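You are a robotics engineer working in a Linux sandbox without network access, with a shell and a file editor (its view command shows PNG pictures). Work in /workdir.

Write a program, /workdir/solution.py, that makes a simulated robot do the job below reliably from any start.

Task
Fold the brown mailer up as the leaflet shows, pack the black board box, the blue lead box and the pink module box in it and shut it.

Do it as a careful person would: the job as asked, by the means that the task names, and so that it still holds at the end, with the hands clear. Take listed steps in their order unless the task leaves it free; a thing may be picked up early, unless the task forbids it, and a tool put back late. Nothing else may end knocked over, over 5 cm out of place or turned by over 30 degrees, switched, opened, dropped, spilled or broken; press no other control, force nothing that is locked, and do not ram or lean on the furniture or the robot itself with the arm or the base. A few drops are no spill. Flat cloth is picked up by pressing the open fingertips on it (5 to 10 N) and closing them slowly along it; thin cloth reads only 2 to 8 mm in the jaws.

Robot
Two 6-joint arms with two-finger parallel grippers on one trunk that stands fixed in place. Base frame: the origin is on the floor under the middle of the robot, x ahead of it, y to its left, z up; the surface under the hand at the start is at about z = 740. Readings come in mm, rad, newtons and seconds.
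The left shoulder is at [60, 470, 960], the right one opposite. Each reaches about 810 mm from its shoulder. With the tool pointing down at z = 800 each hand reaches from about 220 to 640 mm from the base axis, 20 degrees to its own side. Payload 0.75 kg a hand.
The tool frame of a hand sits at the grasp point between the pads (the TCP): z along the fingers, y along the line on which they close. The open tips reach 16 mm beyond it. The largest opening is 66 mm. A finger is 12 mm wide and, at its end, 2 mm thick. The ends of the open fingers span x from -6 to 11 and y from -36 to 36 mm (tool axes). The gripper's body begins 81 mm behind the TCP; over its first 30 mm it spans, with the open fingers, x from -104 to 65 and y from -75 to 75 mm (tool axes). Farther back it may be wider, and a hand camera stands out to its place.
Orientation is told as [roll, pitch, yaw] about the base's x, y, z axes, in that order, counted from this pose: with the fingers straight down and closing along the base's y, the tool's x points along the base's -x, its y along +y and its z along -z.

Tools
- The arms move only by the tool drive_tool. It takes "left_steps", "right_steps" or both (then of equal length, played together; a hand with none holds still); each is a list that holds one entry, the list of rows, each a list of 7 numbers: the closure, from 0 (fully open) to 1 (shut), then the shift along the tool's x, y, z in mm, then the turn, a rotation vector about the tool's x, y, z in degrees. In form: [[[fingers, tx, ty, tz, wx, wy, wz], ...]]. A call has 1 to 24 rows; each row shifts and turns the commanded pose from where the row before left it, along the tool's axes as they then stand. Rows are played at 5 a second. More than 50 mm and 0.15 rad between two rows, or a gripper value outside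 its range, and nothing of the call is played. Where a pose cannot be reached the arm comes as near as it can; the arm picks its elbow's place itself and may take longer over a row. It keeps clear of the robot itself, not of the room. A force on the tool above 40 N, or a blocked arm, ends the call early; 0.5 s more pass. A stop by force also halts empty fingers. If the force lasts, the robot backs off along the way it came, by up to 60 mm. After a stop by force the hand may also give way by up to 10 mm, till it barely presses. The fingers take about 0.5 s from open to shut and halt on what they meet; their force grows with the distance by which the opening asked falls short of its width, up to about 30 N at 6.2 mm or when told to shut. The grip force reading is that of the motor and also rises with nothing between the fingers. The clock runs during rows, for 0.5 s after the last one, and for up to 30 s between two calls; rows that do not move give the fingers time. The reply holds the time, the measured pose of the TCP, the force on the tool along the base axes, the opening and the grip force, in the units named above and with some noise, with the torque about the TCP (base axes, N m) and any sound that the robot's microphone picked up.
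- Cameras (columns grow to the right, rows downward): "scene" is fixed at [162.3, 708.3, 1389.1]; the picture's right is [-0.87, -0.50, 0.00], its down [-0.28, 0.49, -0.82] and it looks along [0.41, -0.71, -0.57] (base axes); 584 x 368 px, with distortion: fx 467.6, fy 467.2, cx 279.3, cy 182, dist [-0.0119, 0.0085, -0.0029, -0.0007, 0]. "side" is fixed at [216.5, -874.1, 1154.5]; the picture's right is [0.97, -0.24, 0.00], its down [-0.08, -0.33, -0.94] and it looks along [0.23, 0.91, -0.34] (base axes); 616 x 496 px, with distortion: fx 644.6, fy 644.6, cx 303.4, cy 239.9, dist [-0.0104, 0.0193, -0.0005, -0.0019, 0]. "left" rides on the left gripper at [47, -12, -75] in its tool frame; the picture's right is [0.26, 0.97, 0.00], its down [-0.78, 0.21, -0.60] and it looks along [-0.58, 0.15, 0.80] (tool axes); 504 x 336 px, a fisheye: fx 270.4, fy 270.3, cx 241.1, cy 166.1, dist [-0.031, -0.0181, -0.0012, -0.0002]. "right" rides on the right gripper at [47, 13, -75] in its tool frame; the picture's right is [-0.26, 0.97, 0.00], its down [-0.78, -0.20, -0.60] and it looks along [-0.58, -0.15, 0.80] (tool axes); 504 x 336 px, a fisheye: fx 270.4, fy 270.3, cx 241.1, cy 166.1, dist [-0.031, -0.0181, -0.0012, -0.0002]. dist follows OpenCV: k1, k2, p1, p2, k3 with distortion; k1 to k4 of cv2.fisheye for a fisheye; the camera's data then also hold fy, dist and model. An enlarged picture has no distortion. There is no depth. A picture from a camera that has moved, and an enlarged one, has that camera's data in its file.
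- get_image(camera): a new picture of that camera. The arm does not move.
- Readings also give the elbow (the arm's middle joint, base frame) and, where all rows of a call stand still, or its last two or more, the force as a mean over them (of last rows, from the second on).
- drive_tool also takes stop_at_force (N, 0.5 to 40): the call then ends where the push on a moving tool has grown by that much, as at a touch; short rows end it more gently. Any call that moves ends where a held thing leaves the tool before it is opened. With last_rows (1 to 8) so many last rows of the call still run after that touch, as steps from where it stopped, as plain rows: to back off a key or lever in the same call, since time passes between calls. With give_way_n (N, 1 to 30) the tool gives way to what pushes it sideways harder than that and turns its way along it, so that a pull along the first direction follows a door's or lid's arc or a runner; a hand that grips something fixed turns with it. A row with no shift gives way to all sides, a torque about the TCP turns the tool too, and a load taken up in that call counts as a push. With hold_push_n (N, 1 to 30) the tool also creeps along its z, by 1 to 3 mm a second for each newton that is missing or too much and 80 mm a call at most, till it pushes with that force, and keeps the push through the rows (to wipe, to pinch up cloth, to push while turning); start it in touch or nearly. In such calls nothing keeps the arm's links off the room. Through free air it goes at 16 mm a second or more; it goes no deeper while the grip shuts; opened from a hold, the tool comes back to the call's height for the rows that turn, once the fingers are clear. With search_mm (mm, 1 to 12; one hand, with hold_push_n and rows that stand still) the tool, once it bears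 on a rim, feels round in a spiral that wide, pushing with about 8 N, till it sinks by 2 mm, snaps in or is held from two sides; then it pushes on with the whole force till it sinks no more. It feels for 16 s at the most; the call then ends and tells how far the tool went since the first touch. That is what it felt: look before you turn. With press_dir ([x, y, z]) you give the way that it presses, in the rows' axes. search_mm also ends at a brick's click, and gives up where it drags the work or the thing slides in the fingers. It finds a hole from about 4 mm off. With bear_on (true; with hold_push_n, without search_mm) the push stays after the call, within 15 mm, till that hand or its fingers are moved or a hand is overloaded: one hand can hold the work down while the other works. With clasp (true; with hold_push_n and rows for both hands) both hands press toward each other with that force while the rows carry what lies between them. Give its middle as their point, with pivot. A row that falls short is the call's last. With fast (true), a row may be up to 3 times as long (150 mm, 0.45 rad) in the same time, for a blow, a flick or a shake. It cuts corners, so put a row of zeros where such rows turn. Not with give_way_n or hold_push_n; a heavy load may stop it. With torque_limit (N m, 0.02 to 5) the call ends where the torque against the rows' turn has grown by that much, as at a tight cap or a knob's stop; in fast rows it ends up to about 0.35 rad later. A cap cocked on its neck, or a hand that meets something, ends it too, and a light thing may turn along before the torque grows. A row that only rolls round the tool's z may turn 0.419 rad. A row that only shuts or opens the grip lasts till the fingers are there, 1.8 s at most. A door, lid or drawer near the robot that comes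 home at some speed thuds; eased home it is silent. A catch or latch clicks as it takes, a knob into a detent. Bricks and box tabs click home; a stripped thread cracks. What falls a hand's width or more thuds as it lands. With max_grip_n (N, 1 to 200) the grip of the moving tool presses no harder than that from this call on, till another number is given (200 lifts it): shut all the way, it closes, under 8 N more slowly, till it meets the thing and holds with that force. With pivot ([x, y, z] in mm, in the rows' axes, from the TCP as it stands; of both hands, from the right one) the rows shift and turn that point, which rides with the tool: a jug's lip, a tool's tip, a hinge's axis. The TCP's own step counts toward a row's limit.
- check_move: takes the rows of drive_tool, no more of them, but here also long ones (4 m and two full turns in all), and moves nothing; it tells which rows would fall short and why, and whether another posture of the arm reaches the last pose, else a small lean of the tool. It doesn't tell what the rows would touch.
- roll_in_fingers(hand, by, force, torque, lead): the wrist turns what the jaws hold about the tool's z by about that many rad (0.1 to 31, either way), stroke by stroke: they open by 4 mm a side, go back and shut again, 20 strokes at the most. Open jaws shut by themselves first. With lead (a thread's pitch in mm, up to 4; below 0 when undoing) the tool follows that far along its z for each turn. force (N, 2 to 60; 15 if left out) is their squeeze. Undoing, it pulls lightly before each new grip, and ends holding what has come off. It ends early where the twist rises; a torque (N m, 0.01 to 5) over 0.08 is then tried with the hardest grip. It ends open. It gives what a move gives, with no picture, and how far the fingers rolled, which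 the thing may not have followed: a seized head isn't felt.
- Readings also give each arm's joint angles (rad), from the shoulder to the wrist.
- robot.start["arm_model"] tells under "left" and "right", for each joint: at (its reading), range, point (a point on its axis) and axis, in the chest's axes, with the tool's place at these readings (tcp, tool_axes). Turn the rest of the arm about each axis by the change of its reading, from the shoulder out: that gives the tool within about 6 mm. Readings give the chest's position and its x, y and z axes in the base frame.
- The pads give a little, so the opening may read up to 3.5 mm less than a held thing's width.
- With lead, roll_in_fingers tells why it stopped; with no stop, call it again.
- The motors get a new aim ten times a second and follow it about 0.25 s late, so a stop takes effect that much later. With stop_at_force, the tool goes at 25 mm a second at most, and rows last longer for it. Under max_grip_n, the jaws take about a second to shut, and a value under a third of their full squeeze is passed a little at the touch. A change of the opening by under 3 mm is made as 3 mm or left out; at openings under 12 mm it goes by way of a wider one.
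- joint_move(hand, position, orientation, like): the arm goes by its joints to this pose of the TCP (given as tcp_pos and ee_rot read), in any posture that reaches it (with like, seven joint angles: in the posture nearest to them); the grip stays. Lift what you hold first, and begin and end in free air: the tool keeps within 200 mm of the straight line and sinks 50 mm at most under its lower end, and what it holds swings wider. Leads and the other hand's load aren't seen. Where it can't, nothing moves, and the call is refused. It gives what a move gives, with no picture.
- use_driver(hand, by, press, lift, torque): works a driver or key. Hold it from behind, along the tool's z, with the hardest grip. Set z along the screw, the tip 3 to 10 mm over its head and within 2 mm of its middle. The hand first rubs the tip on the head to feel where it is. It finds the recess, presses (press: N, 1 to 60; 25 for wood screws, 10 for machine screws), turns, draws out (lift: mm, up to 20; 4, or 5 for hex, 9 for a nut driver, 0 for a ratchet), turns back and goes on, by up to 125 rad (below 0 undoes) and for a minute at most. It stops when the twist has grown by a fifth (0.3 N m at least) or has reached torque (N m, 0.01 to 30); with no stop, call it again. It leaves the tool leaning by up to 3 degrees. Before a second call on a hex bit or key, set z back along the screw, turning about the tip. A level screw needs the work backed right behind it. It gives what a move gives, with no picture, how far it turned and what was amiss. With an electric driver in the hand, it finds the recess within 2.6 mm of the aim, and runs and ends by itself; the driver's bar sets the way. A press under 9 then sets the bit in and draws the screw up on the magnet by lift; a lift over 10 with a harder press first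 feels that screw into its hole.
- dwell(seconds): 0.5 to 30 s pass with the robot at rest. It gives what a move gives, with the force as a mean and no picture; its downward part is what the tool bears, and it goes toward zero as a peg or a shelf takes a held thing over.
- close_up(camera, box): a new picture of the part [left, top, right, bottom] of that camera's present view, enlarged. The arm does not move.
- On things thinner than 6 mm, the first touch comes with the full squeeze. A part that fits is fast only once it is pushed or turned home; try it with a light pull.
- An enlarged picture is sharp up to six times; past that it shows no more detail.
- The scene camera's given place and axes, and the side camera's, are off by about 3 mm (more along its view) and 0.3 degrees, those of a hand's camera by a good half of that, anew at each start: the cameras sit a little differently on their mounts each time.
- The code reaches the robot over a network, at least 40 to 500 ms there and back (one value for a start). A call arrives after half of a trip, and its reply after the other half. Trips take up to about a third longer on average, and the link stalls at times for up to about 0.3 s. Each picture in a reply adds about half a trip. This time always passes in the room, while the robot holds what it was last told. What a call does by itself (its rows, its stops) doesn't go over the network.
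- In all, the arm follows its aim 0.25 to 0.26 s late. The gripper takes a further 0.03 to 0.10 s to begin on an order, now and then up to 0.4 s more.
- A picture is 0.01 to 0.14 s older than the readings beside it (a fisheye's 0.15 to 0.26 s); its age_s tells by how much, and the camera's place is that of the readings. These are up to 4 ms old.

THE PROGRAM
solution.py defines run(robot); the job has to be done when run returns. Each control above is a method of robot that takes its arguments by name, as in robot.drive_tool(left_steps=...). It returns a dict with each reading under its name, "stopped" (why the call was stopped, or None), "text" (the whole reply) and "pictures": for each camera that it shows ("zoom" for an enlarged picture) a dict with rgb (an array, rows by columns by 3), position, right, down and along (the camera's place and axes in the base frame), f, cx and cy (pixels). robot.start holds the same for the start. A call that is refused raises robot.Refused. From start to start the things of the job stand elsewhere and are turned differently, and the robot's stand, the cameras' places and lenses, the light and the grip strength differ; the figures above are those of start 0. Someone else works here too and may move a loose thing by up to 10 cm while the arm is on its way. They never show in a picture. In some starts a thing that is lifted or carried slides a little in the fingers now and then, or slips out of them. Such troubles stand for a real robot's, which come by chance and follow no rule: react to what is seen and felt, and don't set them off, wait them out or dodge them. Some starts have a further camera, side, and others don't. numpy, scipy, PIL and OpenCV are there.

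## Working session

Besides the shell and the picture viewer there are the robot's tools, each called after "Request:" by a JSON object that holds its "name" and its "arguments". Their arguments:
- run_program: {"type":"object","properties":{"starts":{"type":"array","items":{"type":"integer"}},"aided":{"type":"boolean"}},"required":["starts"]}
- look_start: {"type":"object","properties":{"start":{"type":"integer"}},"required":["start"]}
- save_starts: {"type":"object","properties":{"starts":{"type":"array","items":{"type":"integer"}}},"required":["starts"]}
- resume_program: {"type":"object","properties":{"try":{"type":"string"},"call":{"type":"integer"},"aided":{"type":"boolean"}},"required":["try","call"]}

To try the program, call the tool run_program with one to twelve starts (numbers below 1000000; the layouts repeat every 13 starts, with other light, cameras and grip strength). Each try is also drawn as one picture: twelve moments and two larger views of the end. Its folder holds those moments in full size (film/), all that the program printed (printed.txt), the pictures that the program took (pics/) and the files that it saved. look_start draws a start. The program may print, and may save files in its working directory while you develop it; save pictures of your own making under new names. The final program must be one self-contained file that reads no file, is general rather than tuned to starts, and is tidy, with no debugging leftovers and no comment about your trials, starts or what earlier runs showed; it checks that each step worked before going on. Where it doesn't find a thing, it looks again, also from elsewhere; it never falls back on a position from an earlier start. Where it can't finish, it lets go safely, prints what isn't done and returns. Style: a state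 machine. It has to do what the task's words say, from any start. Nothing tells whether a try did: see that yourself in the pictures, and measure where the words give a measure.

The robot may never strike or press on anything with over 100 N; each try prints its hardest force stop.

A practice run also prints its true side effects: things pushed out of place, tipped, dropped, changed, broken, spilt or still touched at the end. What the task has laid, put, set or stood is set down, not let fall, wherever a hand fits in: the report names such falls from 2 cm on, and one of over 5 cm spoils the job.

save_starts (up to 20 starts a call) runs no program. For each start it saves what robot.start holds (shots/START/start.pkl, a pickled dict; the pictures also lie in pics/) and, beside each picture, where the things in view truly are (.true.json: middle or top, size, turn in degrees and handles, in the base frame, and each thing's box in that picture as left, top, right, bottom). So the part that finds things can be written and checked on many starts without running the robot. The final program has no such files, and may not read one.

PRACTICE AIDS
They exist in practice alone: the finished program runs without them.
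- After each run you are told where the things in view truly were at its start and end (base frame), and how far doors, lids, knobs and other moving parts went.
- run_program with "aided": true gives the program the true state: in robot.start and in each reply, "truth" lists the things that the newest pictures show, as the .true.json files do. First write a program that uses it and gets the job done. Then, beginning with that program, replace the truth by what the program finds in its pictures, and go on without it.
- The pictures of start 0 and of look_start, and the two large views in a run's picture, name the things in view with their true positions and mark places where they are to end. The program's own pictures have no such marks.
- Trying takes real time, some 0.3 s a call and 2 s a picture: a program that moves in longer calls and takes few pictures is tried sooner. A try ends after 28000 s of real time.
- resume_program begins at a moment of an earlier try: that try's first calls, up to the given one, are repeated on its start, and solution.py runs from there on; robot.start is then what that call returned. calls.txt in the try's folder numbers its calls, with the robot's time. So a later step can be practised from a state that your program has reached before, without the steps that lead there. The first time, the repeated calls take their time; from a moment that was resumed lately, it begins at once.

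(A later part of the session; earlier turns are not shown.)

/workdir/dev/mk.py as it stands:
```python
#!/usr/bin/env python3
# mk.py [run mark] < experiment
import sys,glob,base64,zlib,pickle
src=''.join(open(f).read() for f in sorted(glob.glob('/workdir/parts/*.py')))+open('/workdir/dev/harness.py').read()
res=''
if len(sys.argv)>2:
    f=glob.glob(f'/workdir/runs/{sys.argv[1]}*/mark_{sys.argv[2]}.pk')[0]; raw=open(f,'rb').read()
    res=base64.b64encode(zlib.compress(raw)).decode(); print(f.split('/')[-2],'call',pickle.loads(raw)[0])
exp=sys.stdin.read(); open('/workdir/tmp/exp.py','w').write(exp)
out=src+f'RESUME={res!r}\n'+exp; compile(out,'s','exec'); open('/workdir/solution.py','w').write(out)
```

```bash
cd /workdir; cat parts/70_states.py; cat parts/60_pack.py
```

```text
# ---------------------------------------------------------------- the state machine

class Job(Folding, Packing, Closing):
    """Each state does one step and looks at what came of it. The next state is the first
    step that, by what was seen, is not yet done; after trouble it is "recover"."""

    TRIES = {"survey": 3, "search": 12, "centre": 10, "side_wall": 5, "pack": 7, "recover": 30}

    AT_BOX_PLACE = ("ears", "side_wall", "pack", "wing", "lid")

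    def __init__(self, robot):
        super().__init__(robot)
        self.tries, self.watched = {}, []
        self.clicked, self.packed = dict.fromkeys(HANDS, 0), set()

    def work(self, state=("survey",)):
        """Go from state to state; gives the state at which it gave up, or None."""
        while state:
            mark(self,state)
            self.tries[state] = self.tried(*state) + 1
            if self.tries[state] > self.TRIES.get(state[0], 4):
                return state
            try:
                getattr(self, "do_" + state[0])(*state[1:])
                state = self.next_state()
            except (Trouble, self.body.robot.Refused) as trouble:
                print("trouble:", trouble)
                oops(self,trouble)
                state = ("recover",)

    def tried(self, *state):
        return self.tries.get(state, 0)

    def next_state(self):
        if self.mailer is None:
            return ("survey",)
        if self.lost():
            return ("search",)
        state = self.next_fold() or self.next_box() or self.next_lid_step()
        if state and state[0] in self.AT_BOX_PLACE and self.has_strayed():
            return ("clear", self.held.name) if self.held else ("centre", BOX_PLACE)
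        return state

    def next_fold(self):
        open_sides = [hand for hand in ("right", "left") if not self.is_locked(hand)]
        if self.packed or not open_sides:
            return None
        if self.in_the_way():
            return "clear", (self.held or self.in_the_way()[0]).name
        if max(self.angle(hand, "outer", "rim", "inner") for hand in HANDS) < 10:
            state = self.next_wall()
            if state:
                return state
        for hand in open_sides:
            if self.open_ears(hand) and self.angle(hand, "outer") < 20:
                return "ears", hand
        return "side_wall", open_sides[0]

    def next_wall(self):
        angles = self.mailer.angles
        if angles["back"] < 84 - 2 * self.tried("back_wall") and angles["front"] < 60:
            if not self.is_at(BACK_WALL_PLACE):
                return "centre", BACK_WALL_PLACE
            return ("handle",) if angles["back"] < 15 and angles["right wing"] < 25 else ("back_wall",)
        if not self.is_at(BOX_PLACE):
            return "centre", BOX_PLACE
        ears = max(self.angle(hand, "front ear") for hand in HANDS)
        if ears < 30 and angles["front"] < 93 - 2 * self.tried("front_wall"):
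            return ("front_wall",)

    def next_box(self):
        for name in PACKING:
            if name not in self.packed and not self.is_in_place(name):
                return "pack", name
            self.packed.add(name)

    def next_lid_step(self):
        if self.mailer.angles["lid"] < 45:
            for hand in ("right", "left"):
                if self.angle(hand, "wing") < 82 - self.tried("wing", hand):
                    return "wing", hand
        if self.mailer.angles["lid"] < 86:
            return ("lid",)

    def has_strayed(self):
        """Whether the mailer is far from its place, and has sides by which to draw it back."""
        return not self.is_at(BOX_PLACE, 14) and all(
            self.is_locked(hand) or self.angle(hand, "outer") < 10 for hand in HANDS)

    def is_at(self, place, slack=0):
        slack += self.tried("centre", place)
        miss = np.abs([self.mailer.x - place[0], self.mailer.y - place[1], wrap(self.mailer.heading)])
        return (miss < [9 + slack, 12 + slack, 3.5 + slack / 2]).all()

    def is_in_place(self, name):
        item, slack = self.items[name], 4 * self.tried("pack", name) ** 2
        miss = self.mailer.to_local(item.centre)[1] - PACKING[name]
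        twist = wrap(item.heading - self.mailer.heading, 180)
        return not self.held and self.is_inside(item) and max(abs(miss), abs(twist)) < 8 + slack

    def open_ears(self, hand):
        return [wall for wall in ("front", "back")
                if self.angle(hand, wall + " ear") < 80 - 3 * self.tried("ears", hand)]

    def is_locked(self, hand):
        """An outer wall that is not locked springs open."""
        return self.angle(hand, "outer") > 84 and self.clicked[hand] + self.tried("side_wall", hand) > 2

    def watch(self, *creases, hands=HANDS):
        """Name the creases that the step will change."""
        self.watched = [name for name in CREASES
                        if any(name == sided(hand, crease) for hand in hands for crease in creases)]

    def do_recover(self):
        if self.held:
            with suppress(Trouble):
                self.check_grip()
        for hand in HANDS:
            self.withdraw(hand)
        if self.mailer:
            self.inspect(self.watched, [OTHER[self.held.hand]] if self.held else HANDS)

    def do_survey(self):
        self.survey()

    def do_search(self):
        self.find_items()

    def do_clear(self, name):
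        self.watch()
        self.pick(name)
        self.park()
        if not self.in_the_way():
            self.inspect()

    def do_centre(self, place):
        self.watch()
        self.slide(*place, 0)
        self.inspect()

    def do_handle(self):
        self.watch("wing", hands=["right"])
        self.raise_wing()
        self.inspect(self.watched)

    def do_back_wall(self):
        self.watch("front", "back", "lid", "back ear", "wing")
        if self.mailer.angles["front"] < 12 and self.mailer.angles["back"] < 15:
            self.hold("left", -74, 60, (-20, 15, 2))
            self.take_wing()
            self.start_front_crease()
            self.inspect(["front"], ["left"], target=(-60, 0, 10))
            if self.mailer.angles["front"] < 12:
                raise Trouble("the front wall has stayed flat")
        else:
            self.take_wing()
        self.fold_back_wall()
        self.inspect(self.watched)

    def do_front_wall(self):
        self.watch("front", "back", "front ear")
        self.fold_front_wall()
        self.inspect(self.watched)

    def do_ears(self, hand):
        self.watch("front", "back", "front ear", "back ear", hands=[hand])
        self.reach_in(OTHER[hand], -2, 15, (0, 21, 9, 190), down=LIGHT_HOLD + 2)
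        self.move({hand: [self.at(hand, -60, 190, 110, (0, 30, 0, -30), grip=1.0)]})
        for wall in self.open_ears(hand):
            self.fold_ear(hand, wall)
        self.move({hand: [self.at(hand, -60, 210, 130, (0, 20))]})
        self.reach_out(OTHER[hand])
        self.inspect(self.watched)

    def do_side_wall(self, hand):
        self.watch("outer", "rim", "inner", hands=[hand])
        self.reach_in(OTHER[hand], -2, 45 if hand == "right" else 41, (0, 19, 9, 190))
        if self.angle(hand, "outer", "rim", "inner") < 12:
            self.start_flap(hand)
            self.inspect(self.watched, [hand], **FLAP_VIEWS)
            if self.angle(hand, "outer", "rim", "inner") < 10:
                raise Trouble("the side flap has stayed flat")
        if self.angle(hand, "outer") < 30:
            self.raise_side_wall(hand)
            self.inspect(self.watched, [hand], **FLAP_VIEWS)
            if self.angle(hand, "outer") < 30:
                raise Trouble("the side wall has not come up")
        clicks = self.body.clicks
        self.roll_side_wall(hand)
        self.lock_side_wall(hand)
        self.seat_side_wall(hand)
        self.clicked[hand] += self.body.clicks - clicks
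        self.reach_out(OTHER[hand])
        self.inspect([hand + " outer", "front", "back"] if self.clicked[hand] >= 2 else self.watched)

    def do_pack(self, name):
        self.watch()
        if len(self.packed) == 2 and not self.held and not self.is_inside(self.items[name]):
            self.spread(self.items[name].hand)
        self.pick(name)
        self.put(PACKING[name] + (0, 0, -4, 4)[(self.tried("pack", name) - 1) % 4])
        self.inspect()

    def do_wing(self, hand):
        self.watch("lid", "wing", hands=[hand])
        self.hold_contents(OTHER[hand])
        self.fold_wing(hand)
        self.leave_contents(OTHER[hand])
        self.inspect(self.watched, **LID_VIEWS)

    def do_lid(self):
        self.watch("lid", "tuck")
        self.hold_rim("left")
        if self.mailer.angles["tuck"] < 45:
            self.crease_tuck()
            self.inspect(self.watched, ["right"], **LID_VIEWS)
            if self.mailer.angles["tuck"] < 45:
                raise Trouble("the tuck flap has stayed straight")
        self.tuck_in()
        self.inspect(self.watched)

    def give_up(self, state):
        """Put back a box that is held, clear the hands and tell what is left to do."""
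        if self.held:
            with suppress(Trouble, self.body.robot.Refused):
                item = self.held
                self.carry(80, *(self.at_item(item, item.grip_height + z) for z in (80, 14)))
                self.set_down(self.at_item(item, item.grip_height), 16)
        for hand in HANDS:
            with suppress(Trouble, self.body.robot.Refused):
                self.withdraw(hand)
        left_out = [name for name in PACKING if name not in self.packed]
        print(f"Not done: the step {' '.join(map(str, state))} failed. The mailer is not shut",
              f"and these boxes are not packed: {', '.join(left_out)}." if left_out else "yet.")


def run(robot):
    job = Job(robot)
    failed = job.work()
    if failed:
        job.give_up(failed)
    else:
        print("The mailer is folded, packed and shut.")


class Packing(Workplace):
    """The steps that move the three boxes."""

    def grasp_of(self, item):
        """The best way to take a box across its width: (ease, pitch, heading)."""
        if self.is_inside(item):
            twist = wrap(item.heading - self.mailer.heading, 180)
            return 0, 16, self.mailer.heading + np.clip(twist, -15, 15)
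        arm, options = self.arms[item.hand], []
        for twist in (0, -14, 14, 180):
            for pitch in (16, 22):
                heading = self.bearing(item.hand, item.centre)
                heading += wrap(item.heading - heading, 180) + twist
                axes = turn(UP, heading) @ attitude(item.hand, 0, 0, pitch, 180)
                motor = item.centre + axes @ [-104, 0, -97]
                ease = min(motor[0] - 180, 20, *(arm.ease(item.centre + z * UP, axes) for z in (0, 100)))
                options.append((ease - (pitch - 16) / 2 - min(abs(twist), 16) / 3, pitch, heading))
        return max(options)

    def at_item(self, item, height, **more):
        """The goal of the grasp, with the fingertips this high over what the box lies on."""
        _, pitch, heading = item.grasp
        point = item.centre + turn(UP, heading) @ [-GRIP_OFFSET, 0, 0]
        return Goal(np.array([*point[:2], item.floor + height]),
                    turn(UP, heading) @ attitude(item.hand, 0, 0, pitch, 180), **more)

    def bearing(self, hand, point):
        """The direction in which a point lies from a hand's shoulder."""
        x, y, _ = point - self.arms[hand].kin.points[0]
        return np.degrees(np.arctan2(y, x))

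    def draw_nearer(self, item):
        """Slide a box that lies far off, or hard by the mailer, toward the shoulder."""
        hand = item.hand
        outward = turn(UP, self.bearing(hand, item.centre))
        way = unit([0, 0.6 * SIGN[hand], 0] - outward[:, 0])
        ahead = min(5, item.size[1] / 2 - 0.85 * item.size[2])      # so that it does not tip
        top = item.centre + item.size[2] / 2 * UP + ahead * way
        self.move({hand: [Goal(top + 80 * UP - 60 * outward[:, 0], outward @ attitude(hand, 0, 0, 34),
                               grip=1.0), Goal(top + 14 * UP)]}, settle=True)
        self.move({hand: [Goal(top + UP, pace=5), Goal(force=-4 * UP, rows=2),
                          Goal(top + UP + 90 * way, outward @ attitude(hand, 0, 0, 24),
                               force=way - 4 * UP, pace=10)]})
        self.let_go(hand)
        item.centre += 90 * way

    def close_in(self, name):
        """Bring the open hand just over a box, looking anew on the way; gives the box."""
        item, height = self.items[name], 110
        for _ in range(7):
            hand = item.hand
            item.grasp = self.grasp_of(item)
            inside = self.is_inside(item)
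            if not inside and (item.grasp[0] < 0 or self.is_inside(item, 55)):
                self.draw_nearer(item)
                item.grasp = self.grasp_of(item)
            if inside and height == 110:
                self.move({hand: [self.gate(hand)]})
            self.move({hand: [self.at_item(item, height, grip=0.0), Goal(rows=1)]}, settle=True)
            views = self.eyes.look(hand); note(self,'hover',name,height,titem(self,name,0),views=views)
            seen = find_in_tray(views, self.mailer, name) if inside else find_item(views, name)
            shift = np.linalg.norm(seen.centre - item.centre) if seen else np.inf
            twist = wrap(seen.heading - item.heading, 180) if seen else 0
            if height < 110 and shift < 8 and abs(twist) < 7:
                seen.hand, seen.grasp = hand, item.grasp
                return seen
            height = seen.size[2] + 14 if shift < 25 and abs(twist) < 25 else 110
            if height == 110:
                self.move({hand: [Goal(shift=(TABLE + 110 - self.arms[hand].pose()[0][2]) * UP)]})
            if inside and height == 110:
                self.move({hand: [self.gate(hand)]})
            self.items[name] = seen
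            self.find_items()
            item = self.items[name]
        raise Trouble(f"the {name} box does not stay in sight")

    def sink(self, hand, goal, **options):
        """Go down to a goal, aiming off by the lag so far; gives how far the hand was held up."""
        lag = self.arms[hand].lag()
        goal.shift = goal.shift - lag
        self.move({hand: [goal, Goal(rows=1)]}, **options)
        say(self,hand,'lower')
        return (self.arms[hand].lag() - lag)[2]

    def lower(self, hand, goals, **options):
        """Go down by stages; if something is in the way, come up again."""
        for goal in goals:
            if self.sink(hand, goal, **options) > 5:
                self.move({hand: [Goal(shift=30 * UP, pace=10)]}, **options)
                raise Trouble("something is in the way of the hand")

    def pick(self, name):
        """Take a box, unless it is held already, and lift it just off the table."""
        if self.held:
            return
        item = self.close_in(name)
        hand = item.hand
        self.move({hand: [self.at_item(item, item.size[2] + 6)]}, settle=True)
        self.lower(hand, [self.at_item(item, z, pace=6) for z in (item.size[2] - 8, item.grip_height)])
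        self.move({hand: [self.at_item(item, item.grip_height)]}, settle=True)
        self.move({hand: [Goal(grip=1.0, rows=7)]}, max_grip_n=18)
        say(self,hand,'picked')
        self.held = item
        self.check_grip()
        self.move({hand: [Goal(shift=12 * UP, pace=6)]}, carrying=True)
        self.check_grip()

    def check_grip(self):
        item = self.held
        if not -5 < self.body.gap(item.hand) - item.size[1] < 8:
            self.items[item.name] = self.held = None
            raise Trouble(f"the {item.name} box is not in the fingers")

    def carry(self, height, *goals):
        """Lift the box that is held this far over the table, and take it along the goals."""
        hand = self.held.hand
        rise = TABLE + self.held.grip_height + height - self.arms[hand].pose()[0][2]
        self.move({hand: [Goal(shift=max(rise, 0) * UP), *goals]}, settle=True, carrying=True)
        self.check_grip()

    def set_down(self, goal, room):
        """Lower the box that is held till it stands, and open the fingers by this much."""
        hand = self.held.hand
        for z in (6, 1, -4):
            goal.shift, goal.pace = z * UP, 3
            if self.sink(hand, goal, carrying=True) > 2.5:
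                break
        self.check_grip()
        self.held = None
        self.move({hand: [Goal(grip=max(0, 1 - (self.body.gap(hand) + room) / 66), rows=4),
                          Goal(shift=30 * UP, pace=8), Goal(shift=55 * UP)]}, max_grip_n=200)

    def in_the_way(self):
        """The boxes that lie where the hands or the mailer will pass, the outermost first."""
        found = [item for item in self.items.values()
                 if (SIGN[item.hand] * (item.corners()[:, 1] - WORK_AREA[item.hand])).min() < 0]
        return sorted(found, key=lambda item: -abs(item.centre[1]))

    def parking_for(self, item):
        """The nearest bare place beside the work area, and whether the way to it is free."""
        others = np.array([other.centre for other in self.items.values() if other.name != item.name])
        edge, options = WORK_AREA[item.hand], []
        for x in range(310, 560, 15):
            for beyond in (55, 70):
                place = np.array([x, edge + SIGN[item.hand] * beyond, item.centre[2]])
                under = (np.abs(TABLE_MAP - place)[..., :2] < [55, 45]).all(-1)
                room = np.linalg.norm(others - place, axis=1).min()
                way = np.linalg.norm(np.linspace(item.centre, place, 12)[:, None] - others, axis=2).min()
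                cost = (np.linalg.norm(place - item.centre) + 900 * (1 - self.bare[under].mean())
                        + 10 * max(0, 120 - room) + 150 * (way < 95))
                options.append((cost, tuple(place), way >= 95))
        return min(options)[1:]

    def park(self):
        """Set the box that is held aside."""
        item = self.held
        (x, y, _), free = self.parking_for(item)
        hand, pitch = item.hand, item.grasp[1]
        places = []
        for askew in range(-150, 181, 30):
            place = Item(item.name, x, y, self.bearing(hand, np.array([x, y, 0])) + askew, item.size)
            place.grasp = (0, pitch, place.heading)
            goal = self.at_item(place, 20)
            places.append((min(20, self.arms[hand].ease(goal.point, goal.axes))
                           - abs(wrap(place.heading - item.grasp[2])) / 20
                           - 15 * abs(sind(place.heading)), askew, place))
        place = max(places)[2]
        height = np.clip(self.arms[hand].pose()[0][2] - TABLE - item.grip_height, 16 if free else 46, 90)
        self.carry(height, self.at_item(place, item.grip_height + height, pace=20),
                   self.at_item(place, item.grip_height + 14))
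        self.set_down(self.at_item(place, item.grip_height), 16)
        self.items[item.name] = place

    def put(self, v):
        """Set the box that is held on the mailer's floor."""
        item = self.held
        hand, (_, pitch, heading) = item.hand, item.grasp
        pose = (SIGN[hand] * wrap(heading - item.heading, 180), 0, pitch, 180)

        def at(z, **more):
            return self.at(hand, MIDDLE_U - GRIP_OFFSET, SIGN[hand] * v, z + item.grip_height, pose, **more)

        self.carry(80, self.at(hand, -30, 190, 80 + item.grip_height, pose),
                   at(80), at(70, pace=8))
        self.glance()
        self.lower(hand, [at(z, pace=8) for z in (58, 45, 32, 16)], carrying=True)
        self.set_down(at(CARD), 8)
        x, y, _ = self.mailer.to_base([MIDDLE_U, v, 0])
        self.items[item.name] = (find_in_tray(self.eyes.look(hand), self.mailer, item.name)
                                 or Item(item.name, x, y, self.mailer.heading, item.size, TABLE + CARD))
        self.move({hand: [self.aside(hand)]})

    def spread(self, hand):
        """Open the fingers between the two outer boxes, to make room for the third."""
        def at(z, **more):
            return self.at(hand, MIDDLE_U + 3, SIGN[hand] * PACKING["pink"], z, (0, 0, 15, 180), **more)

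        self.move({hand: [self.gate(hand, grip=1.0), at(110)]})
        self.glance()
        self.move({hand: [at(55)]}, settle=True)
        self.lower(hand, [at(z, pace=8) for z in (43, 32, 11)])
        self.move({hand: [*(Goal(grip=grip) for grip in np.linspace(0.9, 0.36, 11)), Goal(rows=2),
                          Goal(grip=0.7, rows=2), at(110, pace=20), self.gate(hand)]})


class Closing(Workplace):
    """The steps that shut the lid."""

    def hold_contents(self, hand):
        """Pin the mailer through the box in its middle."""
        self.pin(hand, [self.gate(hand, grip=1.0), self.at(hand, -30, 20, 110, (0, 20, 22, 195))],
                 [self.at(hand, -8, 5, 52)], self.at(hand, -8, 5, 38, pace=6), LIGHT_HOLD)

    def leave_contents(self, hand):
        self.move({hand: [Goal(force=np.zeros(3), rows=2), Goal(shift=10 * UP, pace=5),
                          self.at(hand, -35, 20, 95), self.at(hand, -70, 210, 130, (0, 15, 10, 190)),
                          self.at(hand, -60, 220, 140, (0, 20))]})

    def fold_wing(self, hand):
        """Sweep a wing round with the shut fingertips, coming from the side."""
        start = self.mailer.angles[hand + " wing"]

        def face(a, reach=39, off=0, push=0.0, **more):
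            point = (LID_U + 55, WING_V + reach, np.interp(a, [0, 70, 110], [-7, -3, -3]) - off)
            goal = self.on(hand, "wing", point, {"wing": a}, None, (0, 0, push), grip=1.0, **more)
            goal.axes = self.mailer.axes @ attitude(hand, np.interp(a, [0, 70, 150], [-26, -8, 12]), 76, 0, -72)
            return goal

        self.move({hand: [face(start, 100, 16), face(start, 39, 16)]}, settle=True)
        say(self,hand,f'wing from {start:.0f}'); see(self,'wing0',size=400,at=(0,0,100),cam='scene')
        self.move({hand: [face(a, push=np.interp(a - start, [0, 18], [0.3, 1.3]))
                          for a in np.linspace(start, 152, 28)]})
        self.wait(SETTING_TIME); say(self,hand,'swept'); see(self,'wing',size=400,at=(0,0,100),cam='scene')
        self.mailer.angles[hand + " wing"] = 90
        self.move({hand: [*(face(a) for a in range(140, 79, -10)), face(80, off=70)]})

    def from_front(self, pitch, lean=18):
        """The right hand's axes, closing across the lid's creases and swung toward the robot."""
        return self.mailer.axes @ turn([0, -1, 0], pitch) @ attitude("right", 0, lean, 0, -90)

    def crease_tuck(self):
        """Take the tuck flap by its edge and bend it forward while the lid stays upright."""
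        def held(tuck, reach=32, slack=0, **more):
            return self.on("right", "tuck", (TUCK_U + reach, 40, CARD / 2), {"lid": 1, "tuck": tuck},
                           axes=self.from_front(tuck + slack), **more)

        self.move({"right": [self.at("right", -10, 200, 260, (0, 30, 0, -90), grip=0.5),
                             held(0, 75)]}, settle=True)
        self.move({"right": [held(0, pace=10)]}, settle=True)
        self.move({"right": [Goal(grip=1.0, rows=4),
                             *(held(a, slack=min(a, 4)) for a in range(3, 94, 3))]})
        self.wait(SETTING_TIME)
        say(self,'right','tuck'); see(self,'bent',size=400,at=(0,0,100),cam='scene')
        self.mailer.angles.update({"lid": 3, "tuck": 57})
        self.move({"right": [*(held(a) for a in range(90, 54, -6)), Goal(grip=0.6, rows=3),
                             held(54, 75, pace=15)]})

    def tuck_in(self):
        """Get the ridge between lid and tuck flap into the jaws and lead the flap into the box;
        then the rear finger alone presses the lid home."""
        def by_flap(lid, tuck, reach, pitch, back, down, off=0):
            goal = self.on("right", "tuck", (TUCK_U + reach, 10, -off), {"lid": lid, "tuck": tuck},
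                           axes=self.from_front(pitch, np.interp(lid, [0, 40], [24, 10])),
                           finger=-20.5, grip=1 - 41 / 66)
            goal.force = self.mailer.axes @ [back / 2, 0, -down / 1.35]
            return goal

        def by_lid(lid, gap, pitch, back, down):
            goal = self.on("right", "lid", (TUCK_U - 38, 10, 0), {"lid": lid},
                           axes=self.from_front(pitch, 10), finger=gap / 2, grip=1 - gap / 66)
            goal.force = self.mailer.axes @ [back / 2, 0, -down / 1.35]
            return goal

        def follow(place, *stations):
            for first, last in zip(stations, stations[1:]):
                goals = [place(*station) for station in np.linspace(first, last, 8)[1:]]
                self.move({"right": goals, "left": [Goal(force=-LIGHT_HOLD * UP - goal.force * [1, 1, 0])
                                                    for goal in goals]})
                say(self,'right',finger=-20.5); see(self,str(last),size=350,at=(0,0,70),cam='scene',save=last[0]>44)

        start = (2, 55, 38, 0, 0, 0)
        self.move({"right": [by_flap(*start, off=45), by_flap(*start, off=10)]}, settle=True)
        follow(by_flap, start, (10, 75, 38, 0, -1.5, 3.5), (22, 95, 38, 0, 0, 5.5),
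               (35, 116, 37, 3, 0.5, 6), (52, 120, 38, 22, 1.5, 5.5), (70, 118, 38, 38, 3, 4.5))
        follow(by_lid, (70, 41, 38, 3, 4.5), (73, 56, 0, -1, 4), (92, 60, -6, 0, 10))
        self.wait(SETTING_TIME)
        self.mailer.angles.update({"lid": 90, "tuck": 89})
        self.let_go(*HANDS)
```

```bash
cd /workdir; echo "SEE=True; UNTIL='pack'" | python3 dev/mk.py 064_start15 side_wall_left1; cat dev/harness.py; cat dev/lg.sh; cat dev/last.sh
```

```text
064_start15 call 389


# ======== development harness
import pickle, base64, zlib, copy, os, time, traceback
DRY=False
np.set_printoptions(precision=1, suppress=True, linewidth=170)
def log(*a):
    if not DRY:
        with open('log.txt','a') as f: print(*a,file=f)
class Tap:
    def __init__(s, robot, n=0): s._r=robot; s.n=n; s.start=robot.start; s.Refused=robot.Refused; s.truth={}; s.fresh={}; s.film=0; s.t=0
    def __getattr__(s, k):
        def f(**kw):
            r=getattr(s._r,k)(**kw); s.n+=1; s.t=r.get('time',s.t)
            if k=='dwell': s.fresh={}
            if r.get('truth'): s.truth={t['name']:t for t in r['truth']}; s.fresh.update(s.truth)
            if k=='drive_tool':
                extra=[l for l in r['text'].split('\n') if l and not l.startswith(('left_','right_','chest','time','left joints','right joints','stops so far'))]
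                if extra: log('   !',s.n,[e[:150] for e in extra])
            return r
        return f
def short(n): return ''.join(w[0] for w in n.split()).upper() if ' ' in n else n
TN={'brown mailer '+k:v for k,v in {'front wall':'front','back wall':'back','lid':'lid','tuck flap':'tuck'}.items()}
for _s in HANDS:
    for k,v in {'front ear':'front ear','back ear':'back ear','outer wall':'outer','wall top':'rim','inner wall':'inner','lid wing':'wing','wing':'wing'}.items(): TN[f'brown mailer {_s} {k}']=f'{_s} {v}'
CEN={'back':(85.3,0),'lid':(169.5,0),'tuck':(249,0),'front':(-85.3,0)}
for _s,_g in SIGN.items(): CEN.update({f'{_s} {k}':(u,_g*v) for k,(u,v) in {'back ear':(84.5,124.5),'front ear':(-84.5,124.5),'wing':(168,115),'outer':(0,132.3),'rim':(0,164.7),'inner':(0,196.3)}.items()})
def infer(A,T,m):
    C={TN.get(n,n):np.array(t['centre']) for n,t in T.items() if 'now' in t}
    def chain(n): return [] if n=='floor' else [n]+chain(PANELS[n][0])
    miss=sorted({k for n in C if n in CEN for k in chain(n)}-set(A))
    if not miss: return
    def res(x):
        f=Mailer(*m['centre'][:2],m['yaw']+90,{**dict.fromkeys(CREASES,0),**{k:v for k,v in A.items() if k in CEN},**dict(zip(miss,x))},m['centre'][2]-1.5).frames()
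        return np.concatenate([f[n][0]@[*CEN[n],1.5]+f[n][1]-c for n,c in C.items() if n in CEN]+[x*.003])
    A.update(zip(miss,least_squares(res,np.full(len(miss),50.)).x))
def true_state(T):
    m=T.get('brown mailer'); A={TN[n]:t['now'] for n,t in T.items() if 'now' in t and n in TN}
    if m: infer(A,T,m)
    return m,A
def told(m,A): return f"{(*m['centre'],wrap(m['yaw']+90),m['tilt']) if m else None} "+' '.join(f"{short(n)}={a:.0f}" for n,a in sorted(A.items()) if abs(a)>2.5)
def see(j, tag='', at=(0,0,50), size=520, cam='side', save=True):
    tap=j.body.robot
    if DRY or not AIDED or not SEE: return
    if cam not in j.cams: cam='scene'
    c=j.cams[cam]; d=j.mailer.to_base(at)-c['position']; z=d@c['along']
    u=c['cx']+c['f']*(d@c['right'])/z; v=c['cy']+c['f']*(d@c['down'])/z; w=c['f']*size/z/2; H,W=c['shape']; h=w*H/W
    try: p=tap.close_up(camera=cam,box=[int(b) for b in [max(0,u-w),max(0,v-h),min(W,u+w),min(H,v+h)]])['pictures']['zoom']
    except tap.Refused: return
    if save: cv2.imwrite(f's{tap.film:02d}.png',p['rgb'][:,:,::-1]); tap.film+=1
    log('  T',tap.film-1 if save else '',tag,told(*true_state(tap.truth)))
def say(j, hand, tag='', finger=0.):
    a=j.arms[hand]; p,R=a.pose(); M=j.mailer.axes
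    log('    ',tag,hand[0],j.mailer.to_local(p+R[:,1]*finger*SIGN[hand]),'lag',a.lag()@M,'F',np.array(j.body.reply[hand+'_ft_force'])@M,'gap',j.body.gap(hand))
def packed(views): return [dict({k:v for k,v in c.items() if k not in('rgb','colours','hidden')},**({'hid':np.packbits(c['hidden'])} if 'hidden' in c else {}),png=cv2.imencode('.png',c['rgb'])[1]) for c in views]
def note(j,tag,*a,views=None,**more):
    log(tag,*a); tap=j.body.robot
    if views and not DRY: pickle.dump(dict(tag=tag,views=packed(views),white=j.eyes.white,truth=dict(tap.fresh),mailer=vars(j.mailer),job=plain(j),**more),open(f'look{tap.n:04d}.pk','wb'))
def plain(o):
    if isinstance(o,(Body,Eyes,Arm,Kinematics,Mailer,Job,Item)): return ('@',type(o).__name__,{k:plain(v) for k,v in vars(o).items() if k not in('robot','move') and not(k in('arms','body') and isinstance(o,Eyes)) and not(k=='arms' and isinstance(o,Job))})
    if isinstance(o,dict): return {k:plain(v) for k,v in o.items() if k not in('pictures','rgb','colours','truth')}
    return o
def revive(o):
    if isinstance(o,tuple) and len(o)==3 and isinstance(o[0],str) and o[0]=='@':
        c=globals()[o[1]]; x=c.__new__(c); vars(x).update(revive(o[2])); return x
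    if isinstance(o,dict): return {k:revive(v) for k,v in o.items()}
    return o
class Stop(Exception): pass
UNTIL=None
def mark(j, state):
    n=j.body.robot.n; tag='_'.join(str(s if isinstance(s,str) else s[0]) for s in state)+str(j.tried(*state)+1)
    if not DRY: pickle.dump((n,dict(job=plain(j),state=state)),open(f'mark_{tag}.pk','wb')); log('MARK',tag,n,f't={j.body.robot.t:.0f}')
    j.trail=getattr(j,'trail',[])+[tag]
    if UNTIL and tag.startswith(UNTIL): raise Stop(tag)
def oops(j,e):
    log('TROUBLE',e,[f.name for f in traceback.extract_tb(e.__traceback__)][1:])
    if DRY: raise e
def before(j,views,creases):
    tap=j.body.robot
    if DRY: return
    tap.seen=dict(tap.fresh); tap.fresh={}
    pickle.dump(dict(tag='LOOK',views=packed(views),white=j.eyes.white,truth=tap.seen,mailer=copy.deepcopy(vars(j.mailer)),creases=list(creases)),open(f'look{tap.n:04d}.pk','wb'))
def after(j,creases):
    tap=j.body.robot; m=j.mailer
    if DRY: return
    t,A=true_state(tap.seen); e=''
    if t: e=f"err {m.x-t['centre'][0]:.1f} {m.y-t['centre'][1]:.1f} {wrap(m.heading-t['yaw']-90):.1f}"
    log('LOOK',tap.n,f'{m.x:.0f} {m.y:.0f} {m.heading:.1f}',e,*[f"{short(c)}={m.angles[c]:.0f}"+(f"({A[c]:.0f})" if c in A else '') for c in creases],'|',*[f"{short(n)}={a:.0f}" for n,a in sorted(A.items()) if abs(a)>2.5 and n not in creases and abs(a-m.angles[n])>3])
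    if t and j.tried('pack','black'):
        tm=Mailer(*t['centre'][:2],t['yaw']+90); log('  items',*[f"{n.split()[0]} {tm.to_local(i['centre'])} {wrap(i['yaw']-tm.heading,180):.0f} t{i['tilt']}" for n,i in tap.seen.items() if n.split()[0] in SIZES and 'box' in n and abs(tm.to_local(i['centre'])[1])<110])
def inbox(j,hand,name):
    if not DRY: vs=j.eyes.look(hand); note(j,'inbox',name,titem(j,name),views=vs); find_item(vs,name)
def run(robot):
    j=begin(robot); t=time.time(); j.trail=[]
    try:
        failed=j.work(STATE)
        if failed: j.give_up(failed)
        else: print('ALL DONE')
    except Stop: pass
    print(' '.join(t for t in j.trail if not t.endswith('1') and not t.startswith('centre')),'..',j.trail[-1]); log('real',time.time()-t)
STATE=('survey',)
def begin(robot):
    global AIDED,STATE
    AIDED='truth' in robot.start or bool(RESUME)
    if RESUME:
        n,st=pickle.loads(zlib.decompress(base64.b64decode(RESUME))); j=revive(st['job']); STATE=st['state']; tap=Tap(robot,n)
        j.body.robot=j.eyes.robot=tap; j.arms=j.eyes.arms=j.body.arms; j.move=j.body.move; j.eyes.body=j.body; j.packed=set(j.packed)
        for i in j.items.values():
            if i and not hasattr(i,'floor'): i.floor=TABLE
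        return j
    j=Job(Tap(robot)); j.cams={k:dict({a:b for a,b in v.items() if a!='rgb'},shape=v['rgb'].shape[:2]) for k,v in robot.start['pictures'].items()}
    return j
SEE=False; AIDED=True
def titem(j,name,_=0):
    for n,t in j.body.robot.truth.items():
        if n.startswith(name): return 'true',t['centre'],t['yaw'],t['tilt']
#!/bin/bash
# lg.sh run from to
grep -v "^     [0-9]\|^      l \|   find\|^table\|lower\|^     down" /workdir/runs/$1/log.txt | awk -v a="MARK $2" -v b="MARK ${3:-zzz}" 'index($0,a){p=1} index($0,b){p=0} p' | sed 's/; the commanded pose is now the measured one//; s/ (the readings are from.*//' | cut -c1-${W:-150}
#!/bin/bash
R=$(ls -d /workdir/runs/* | tail -1); echo $R
python3 /workdir/dev/mont.py ${1:-4} ${2:-420} "$R/${3:-s??}.png"
```

Request:
{"name": "resume_program", "arguments": {"try": "064_start15", "call": 389, "aided": true}}

```text
start 15: the program ran to its end; ended at 1222 s after 88 calls; force stops 0; side effects: none; picture: runs/069_start15/film.png
truly, at the start (base frame, mm): brown mailer middle [335.0, -128.0, 741.0], turned -59.0 degrees; black board box middle [342.0, -472.0, 749.0], turned 70.0 degrees; brown mailer inside top [339.0, -126.0, 743.0], turned -59.0 degrees; blue lead box middle [451.0, 279.0, 750.0], turned -8.0 degrees; pink module box middle [538.0, -342.0, 757.0], turned -135.0 degrees; brown mailer left wall top middle [252.0, 14.0, 741.0], turned to 0.0 degrees (shut 90.0, open 0.0); brown mailer left outer wall middle [268.0, -14.0, 741.0], turned to -0.0 degrees (shut 90.0, open 0.0); brown mailer left inner wall middle [235.0, 41.0, 741.0], turned to 0.0 degrees (shut 90.0, open 0.0); brown mailer left back ear middle [344.0, 22.0, 741.0], turned to 0.0 degrees (shut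 90.0, open 0.0); brown mailer left front ear middle [200.0, -64.0, 741.0], turned to -0.0 degrees (shut 90.0, open 0.0); brown mailer left lid wing middle [425.0, 56.0, 741.0], turned to 0.0 degrees (shut 90.0, open 0.0); brown mailer back wall middle [409.0, -85.0, 741.0], turned to -0.0 degrees (shut 90.0, open 0.0); brown mailer front wall middle [262.0, -172.0, 741.0], turned to 0.0 degrees (shut 90.0, open 0.0); brown mailer lid middle [481.0, -42.0, 741.0], turned to -0.0 degrees (shut 90.0, open 0.0); brown mailer right inner wall middle [435.0, -298.0, 741.0], turned to 0.0 degrees (shut 90.0, open 0.0); brown mailer right front ear middle [326.0, -279.0, 741.0], turned to -0.0 degrees (shut 90.0, open 0.0)
truly, at the end (base frame, mm): brown mailer middle [404.0, -14.0, 741.0], turned -88.0 degrees; black board box middle [342.0, -472.0, 749.0], turned 70.0 degrees; brown mailer inside top [408.0, -13.0, 743.0], turned -88.0 degrees; blue lead box middle [458.0, 345.0, 750.0], turned 12.0 degrees; pink module box middle [541.0, -417.0, 757.0], turned 6.0 degrees; brown mailer left lid wing middle [458.0, 101.0, 855.0], turned to 0.1 degrees (shut 90.0, open 0.0); brown mailer right wall top middle [407.0, -114.0, 799.0], turned to 92.6 degrees (shut 90.0, open 0.0); brown mailer left wall top middle [401.0, 87.0, 799.0], turned to 93.4 degrees (shut 90.0, open 0.0); brown mailer right lid wing middle [466.0, -125.0, 855.0], turned to -4.1 degrees (shut 90.0, open 0.0); brown mailer tuck flap middle [462.0, -12.0, 935.0], turned to 0.1 degrees (shut 90.0, open 0.0); brown mailer right front ear middle [375.0, -115.0, 769.0], turned to 89.5 degrees (shut 90.0, open 0.0); brown mailer left front ear middle [369.0, 86.0, 769.0], turned to 89.5 degrees (shut 90.0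, open 0.0); brown mailer right outer wall middle [407.0, -117.0, 771.0], turned to 89.5 degrees (shut 90.0, open 0.0); brown mailer left outer wall middle [401.0, 90.0, 771.0], turned to 89.5 degrees (shut 90.0, open 0.0); brown mailer right inner wall middle [407.0, -110.0, 771.0], turned to 86.7 degrees (shut 90.0, open 0.0); brown mailer left inner wall middle [401.0, 83.0, 771.0], turned to 85.9 degrees (shut 90.0, open 0.0)
truly, parts that move: brown mailer left wall top turns from 90 (shut) to 0 (open) degrees: 0 at the start, -0.7 to 98.5 on the way, 93.4 at the end; brown mailer left outer wall turns from 90 (shut) to 0 (open) degrees: -0 at the start, -1.3 to 90.6 on the way, 89.5 at the end; brown mailer left inner wall turns from 90 (shut) to 0 (open) degrees: 0 at the start, 0 to 109.8 on the way, 85.9 at the end; brown mailer left back ear turns from 90 (shut) to 0 (open) degrees: 0 at the start, -73.7 to 146.2 on the way, 89.5 at the end; brown mailer left front ear turns from 90 (shut) to 0 (open) degrees: -0 at the start, -73.2 to 160.5 on the way, 89.5 at the end; brown mailer left lid wing turns from 90 (shut) to 0 (open) degrees: 0 at the start, 0 to 0.2 on the way, 0.1 at the end; brown mailer back wall turns from 90 (shut) to 0 (open) degrees: -0 at the start, -0.1 to 160.8 on the way, 89.8 at the end; brown mailer front wall turns from 90 (shut) to 0 (open) degrees: 0 at the start, 0 to 160.9 on the way, 89.4 at the end
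 .. pack_black1
```

```bash
cd /workdir; W=170 dev/lg.sh 069_start15 side_wall_left1 | grep -v GLANCE | head -40
```

```text
MARK side_wall_left1 389 t=0
   glance 0 148745 148745
   glance 8 130810 125641
     met 1.9 l [ -1.6 226.7   0.7] lag [-0.6  1.8  0.2] F [-1.5 13.8  8.2] gap 66.0
LOOK 421 407 -17 2.1 err 5.5 -2.1 0.1 LO=-1(1) LR=48(1) LI=-21(27) | RI=86
  T 0 up (402.0, -15.0, 741.0, 2.0, 0) back=90 front=88 LI=40 LO=90 LR=8 RBE=90 RFE=90 RI=87 RO=90 RR=93
     near l [-0.6 99.6 74.3] lag [-0.4  1.  -2.1] F [-3.2  2.2  2.7] gap 65.8
  T 1 near (402.0, -15.0, 741.0, 2.0, 0) back=90 front=88 LI=32 LO=90 LR=4 RBE=90 RFE=90 RI=87 RO=90 RR=93
     bent l [ 0.8 87.3 58.2] lag [ 0.1  1.1 -1.5] F [-3.6  5.1 12.4] gap 64.9
  T 2 bent (403.0, -15.0, 741.0, 2.0, 0) back=90 front=88 LFE=96 LI=27 LO=91 LR=98 RBE=90 RFE=90 RI=87 RO=90 RR=93
LOOK 444 408 -16 2.0 err 5.1 -2.4 0.0 LO=41(91) LR=66(58) LI=18(27) | RI=87
  T  down (403.0, -14.0, 741.0, 2.0, 0) back=91 front=89 LBE=89 LFE=91 LI=41 LO=89 LR=98 RBE=90 RFE=90 RI=87 RO=90 RR=93
     pinch l [-12.2  99.3  22.8] lag [-2.6 -0.4 -0.2] F [-0.5 -0.8 -1.1] gap 8.7
  T  pinch (403.0, -14.0, 741.0, 2.0, 0) back=90 front=89 LBE=90 LFE=90 LI=110 LO=90 LR=70 RBE=90 RFE=90 RI=87 RO=90 RR=93
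   ! 456 ['heard: click, click']
     slid l [-13.4  99.5   4.7] lag [-3.8 -0.2 -5.4] F [ 0.8 -1.6  9.3] gap 9.7
  T  slid (403.0, -14.0, 741.0, 2.0, 0) back=90 front=89 LBE=90 LFE=90 LI=98 LO=90 LR=82 RBE=90 RFE=90 RI=87 RO=90 RR=93
     seat l [-4.5 84.1 64. ] lag [ 0.5 -1.9  3. ] F [-1.5 -0.4 16.3] gap 0.0
LOOK 477 409 -16 2.0 err 5.3 -1.9 0.0 LO=91(90) front=90(89) back=90(90) | LFE=90 LI=86 LR=93 RI=87
MARK pack_black1 477 t=1221
real 149.52372527122498
```

```bash
cd /workdir; echo "" | python3 dev/mk.py; timeout 500 python3 dev/dry.py -b -l 5 2>&1 | grep "plate\|FAIL\|ok\|lim\|DONE" | grep -v jump | tail -5
```

```text
hold:1015>pin:1008 plate 11
hold:1015>pin:1009 plate 11
start_front_crease:1288>let_go:1027 plate 11
ALL DONE
dry ok
```

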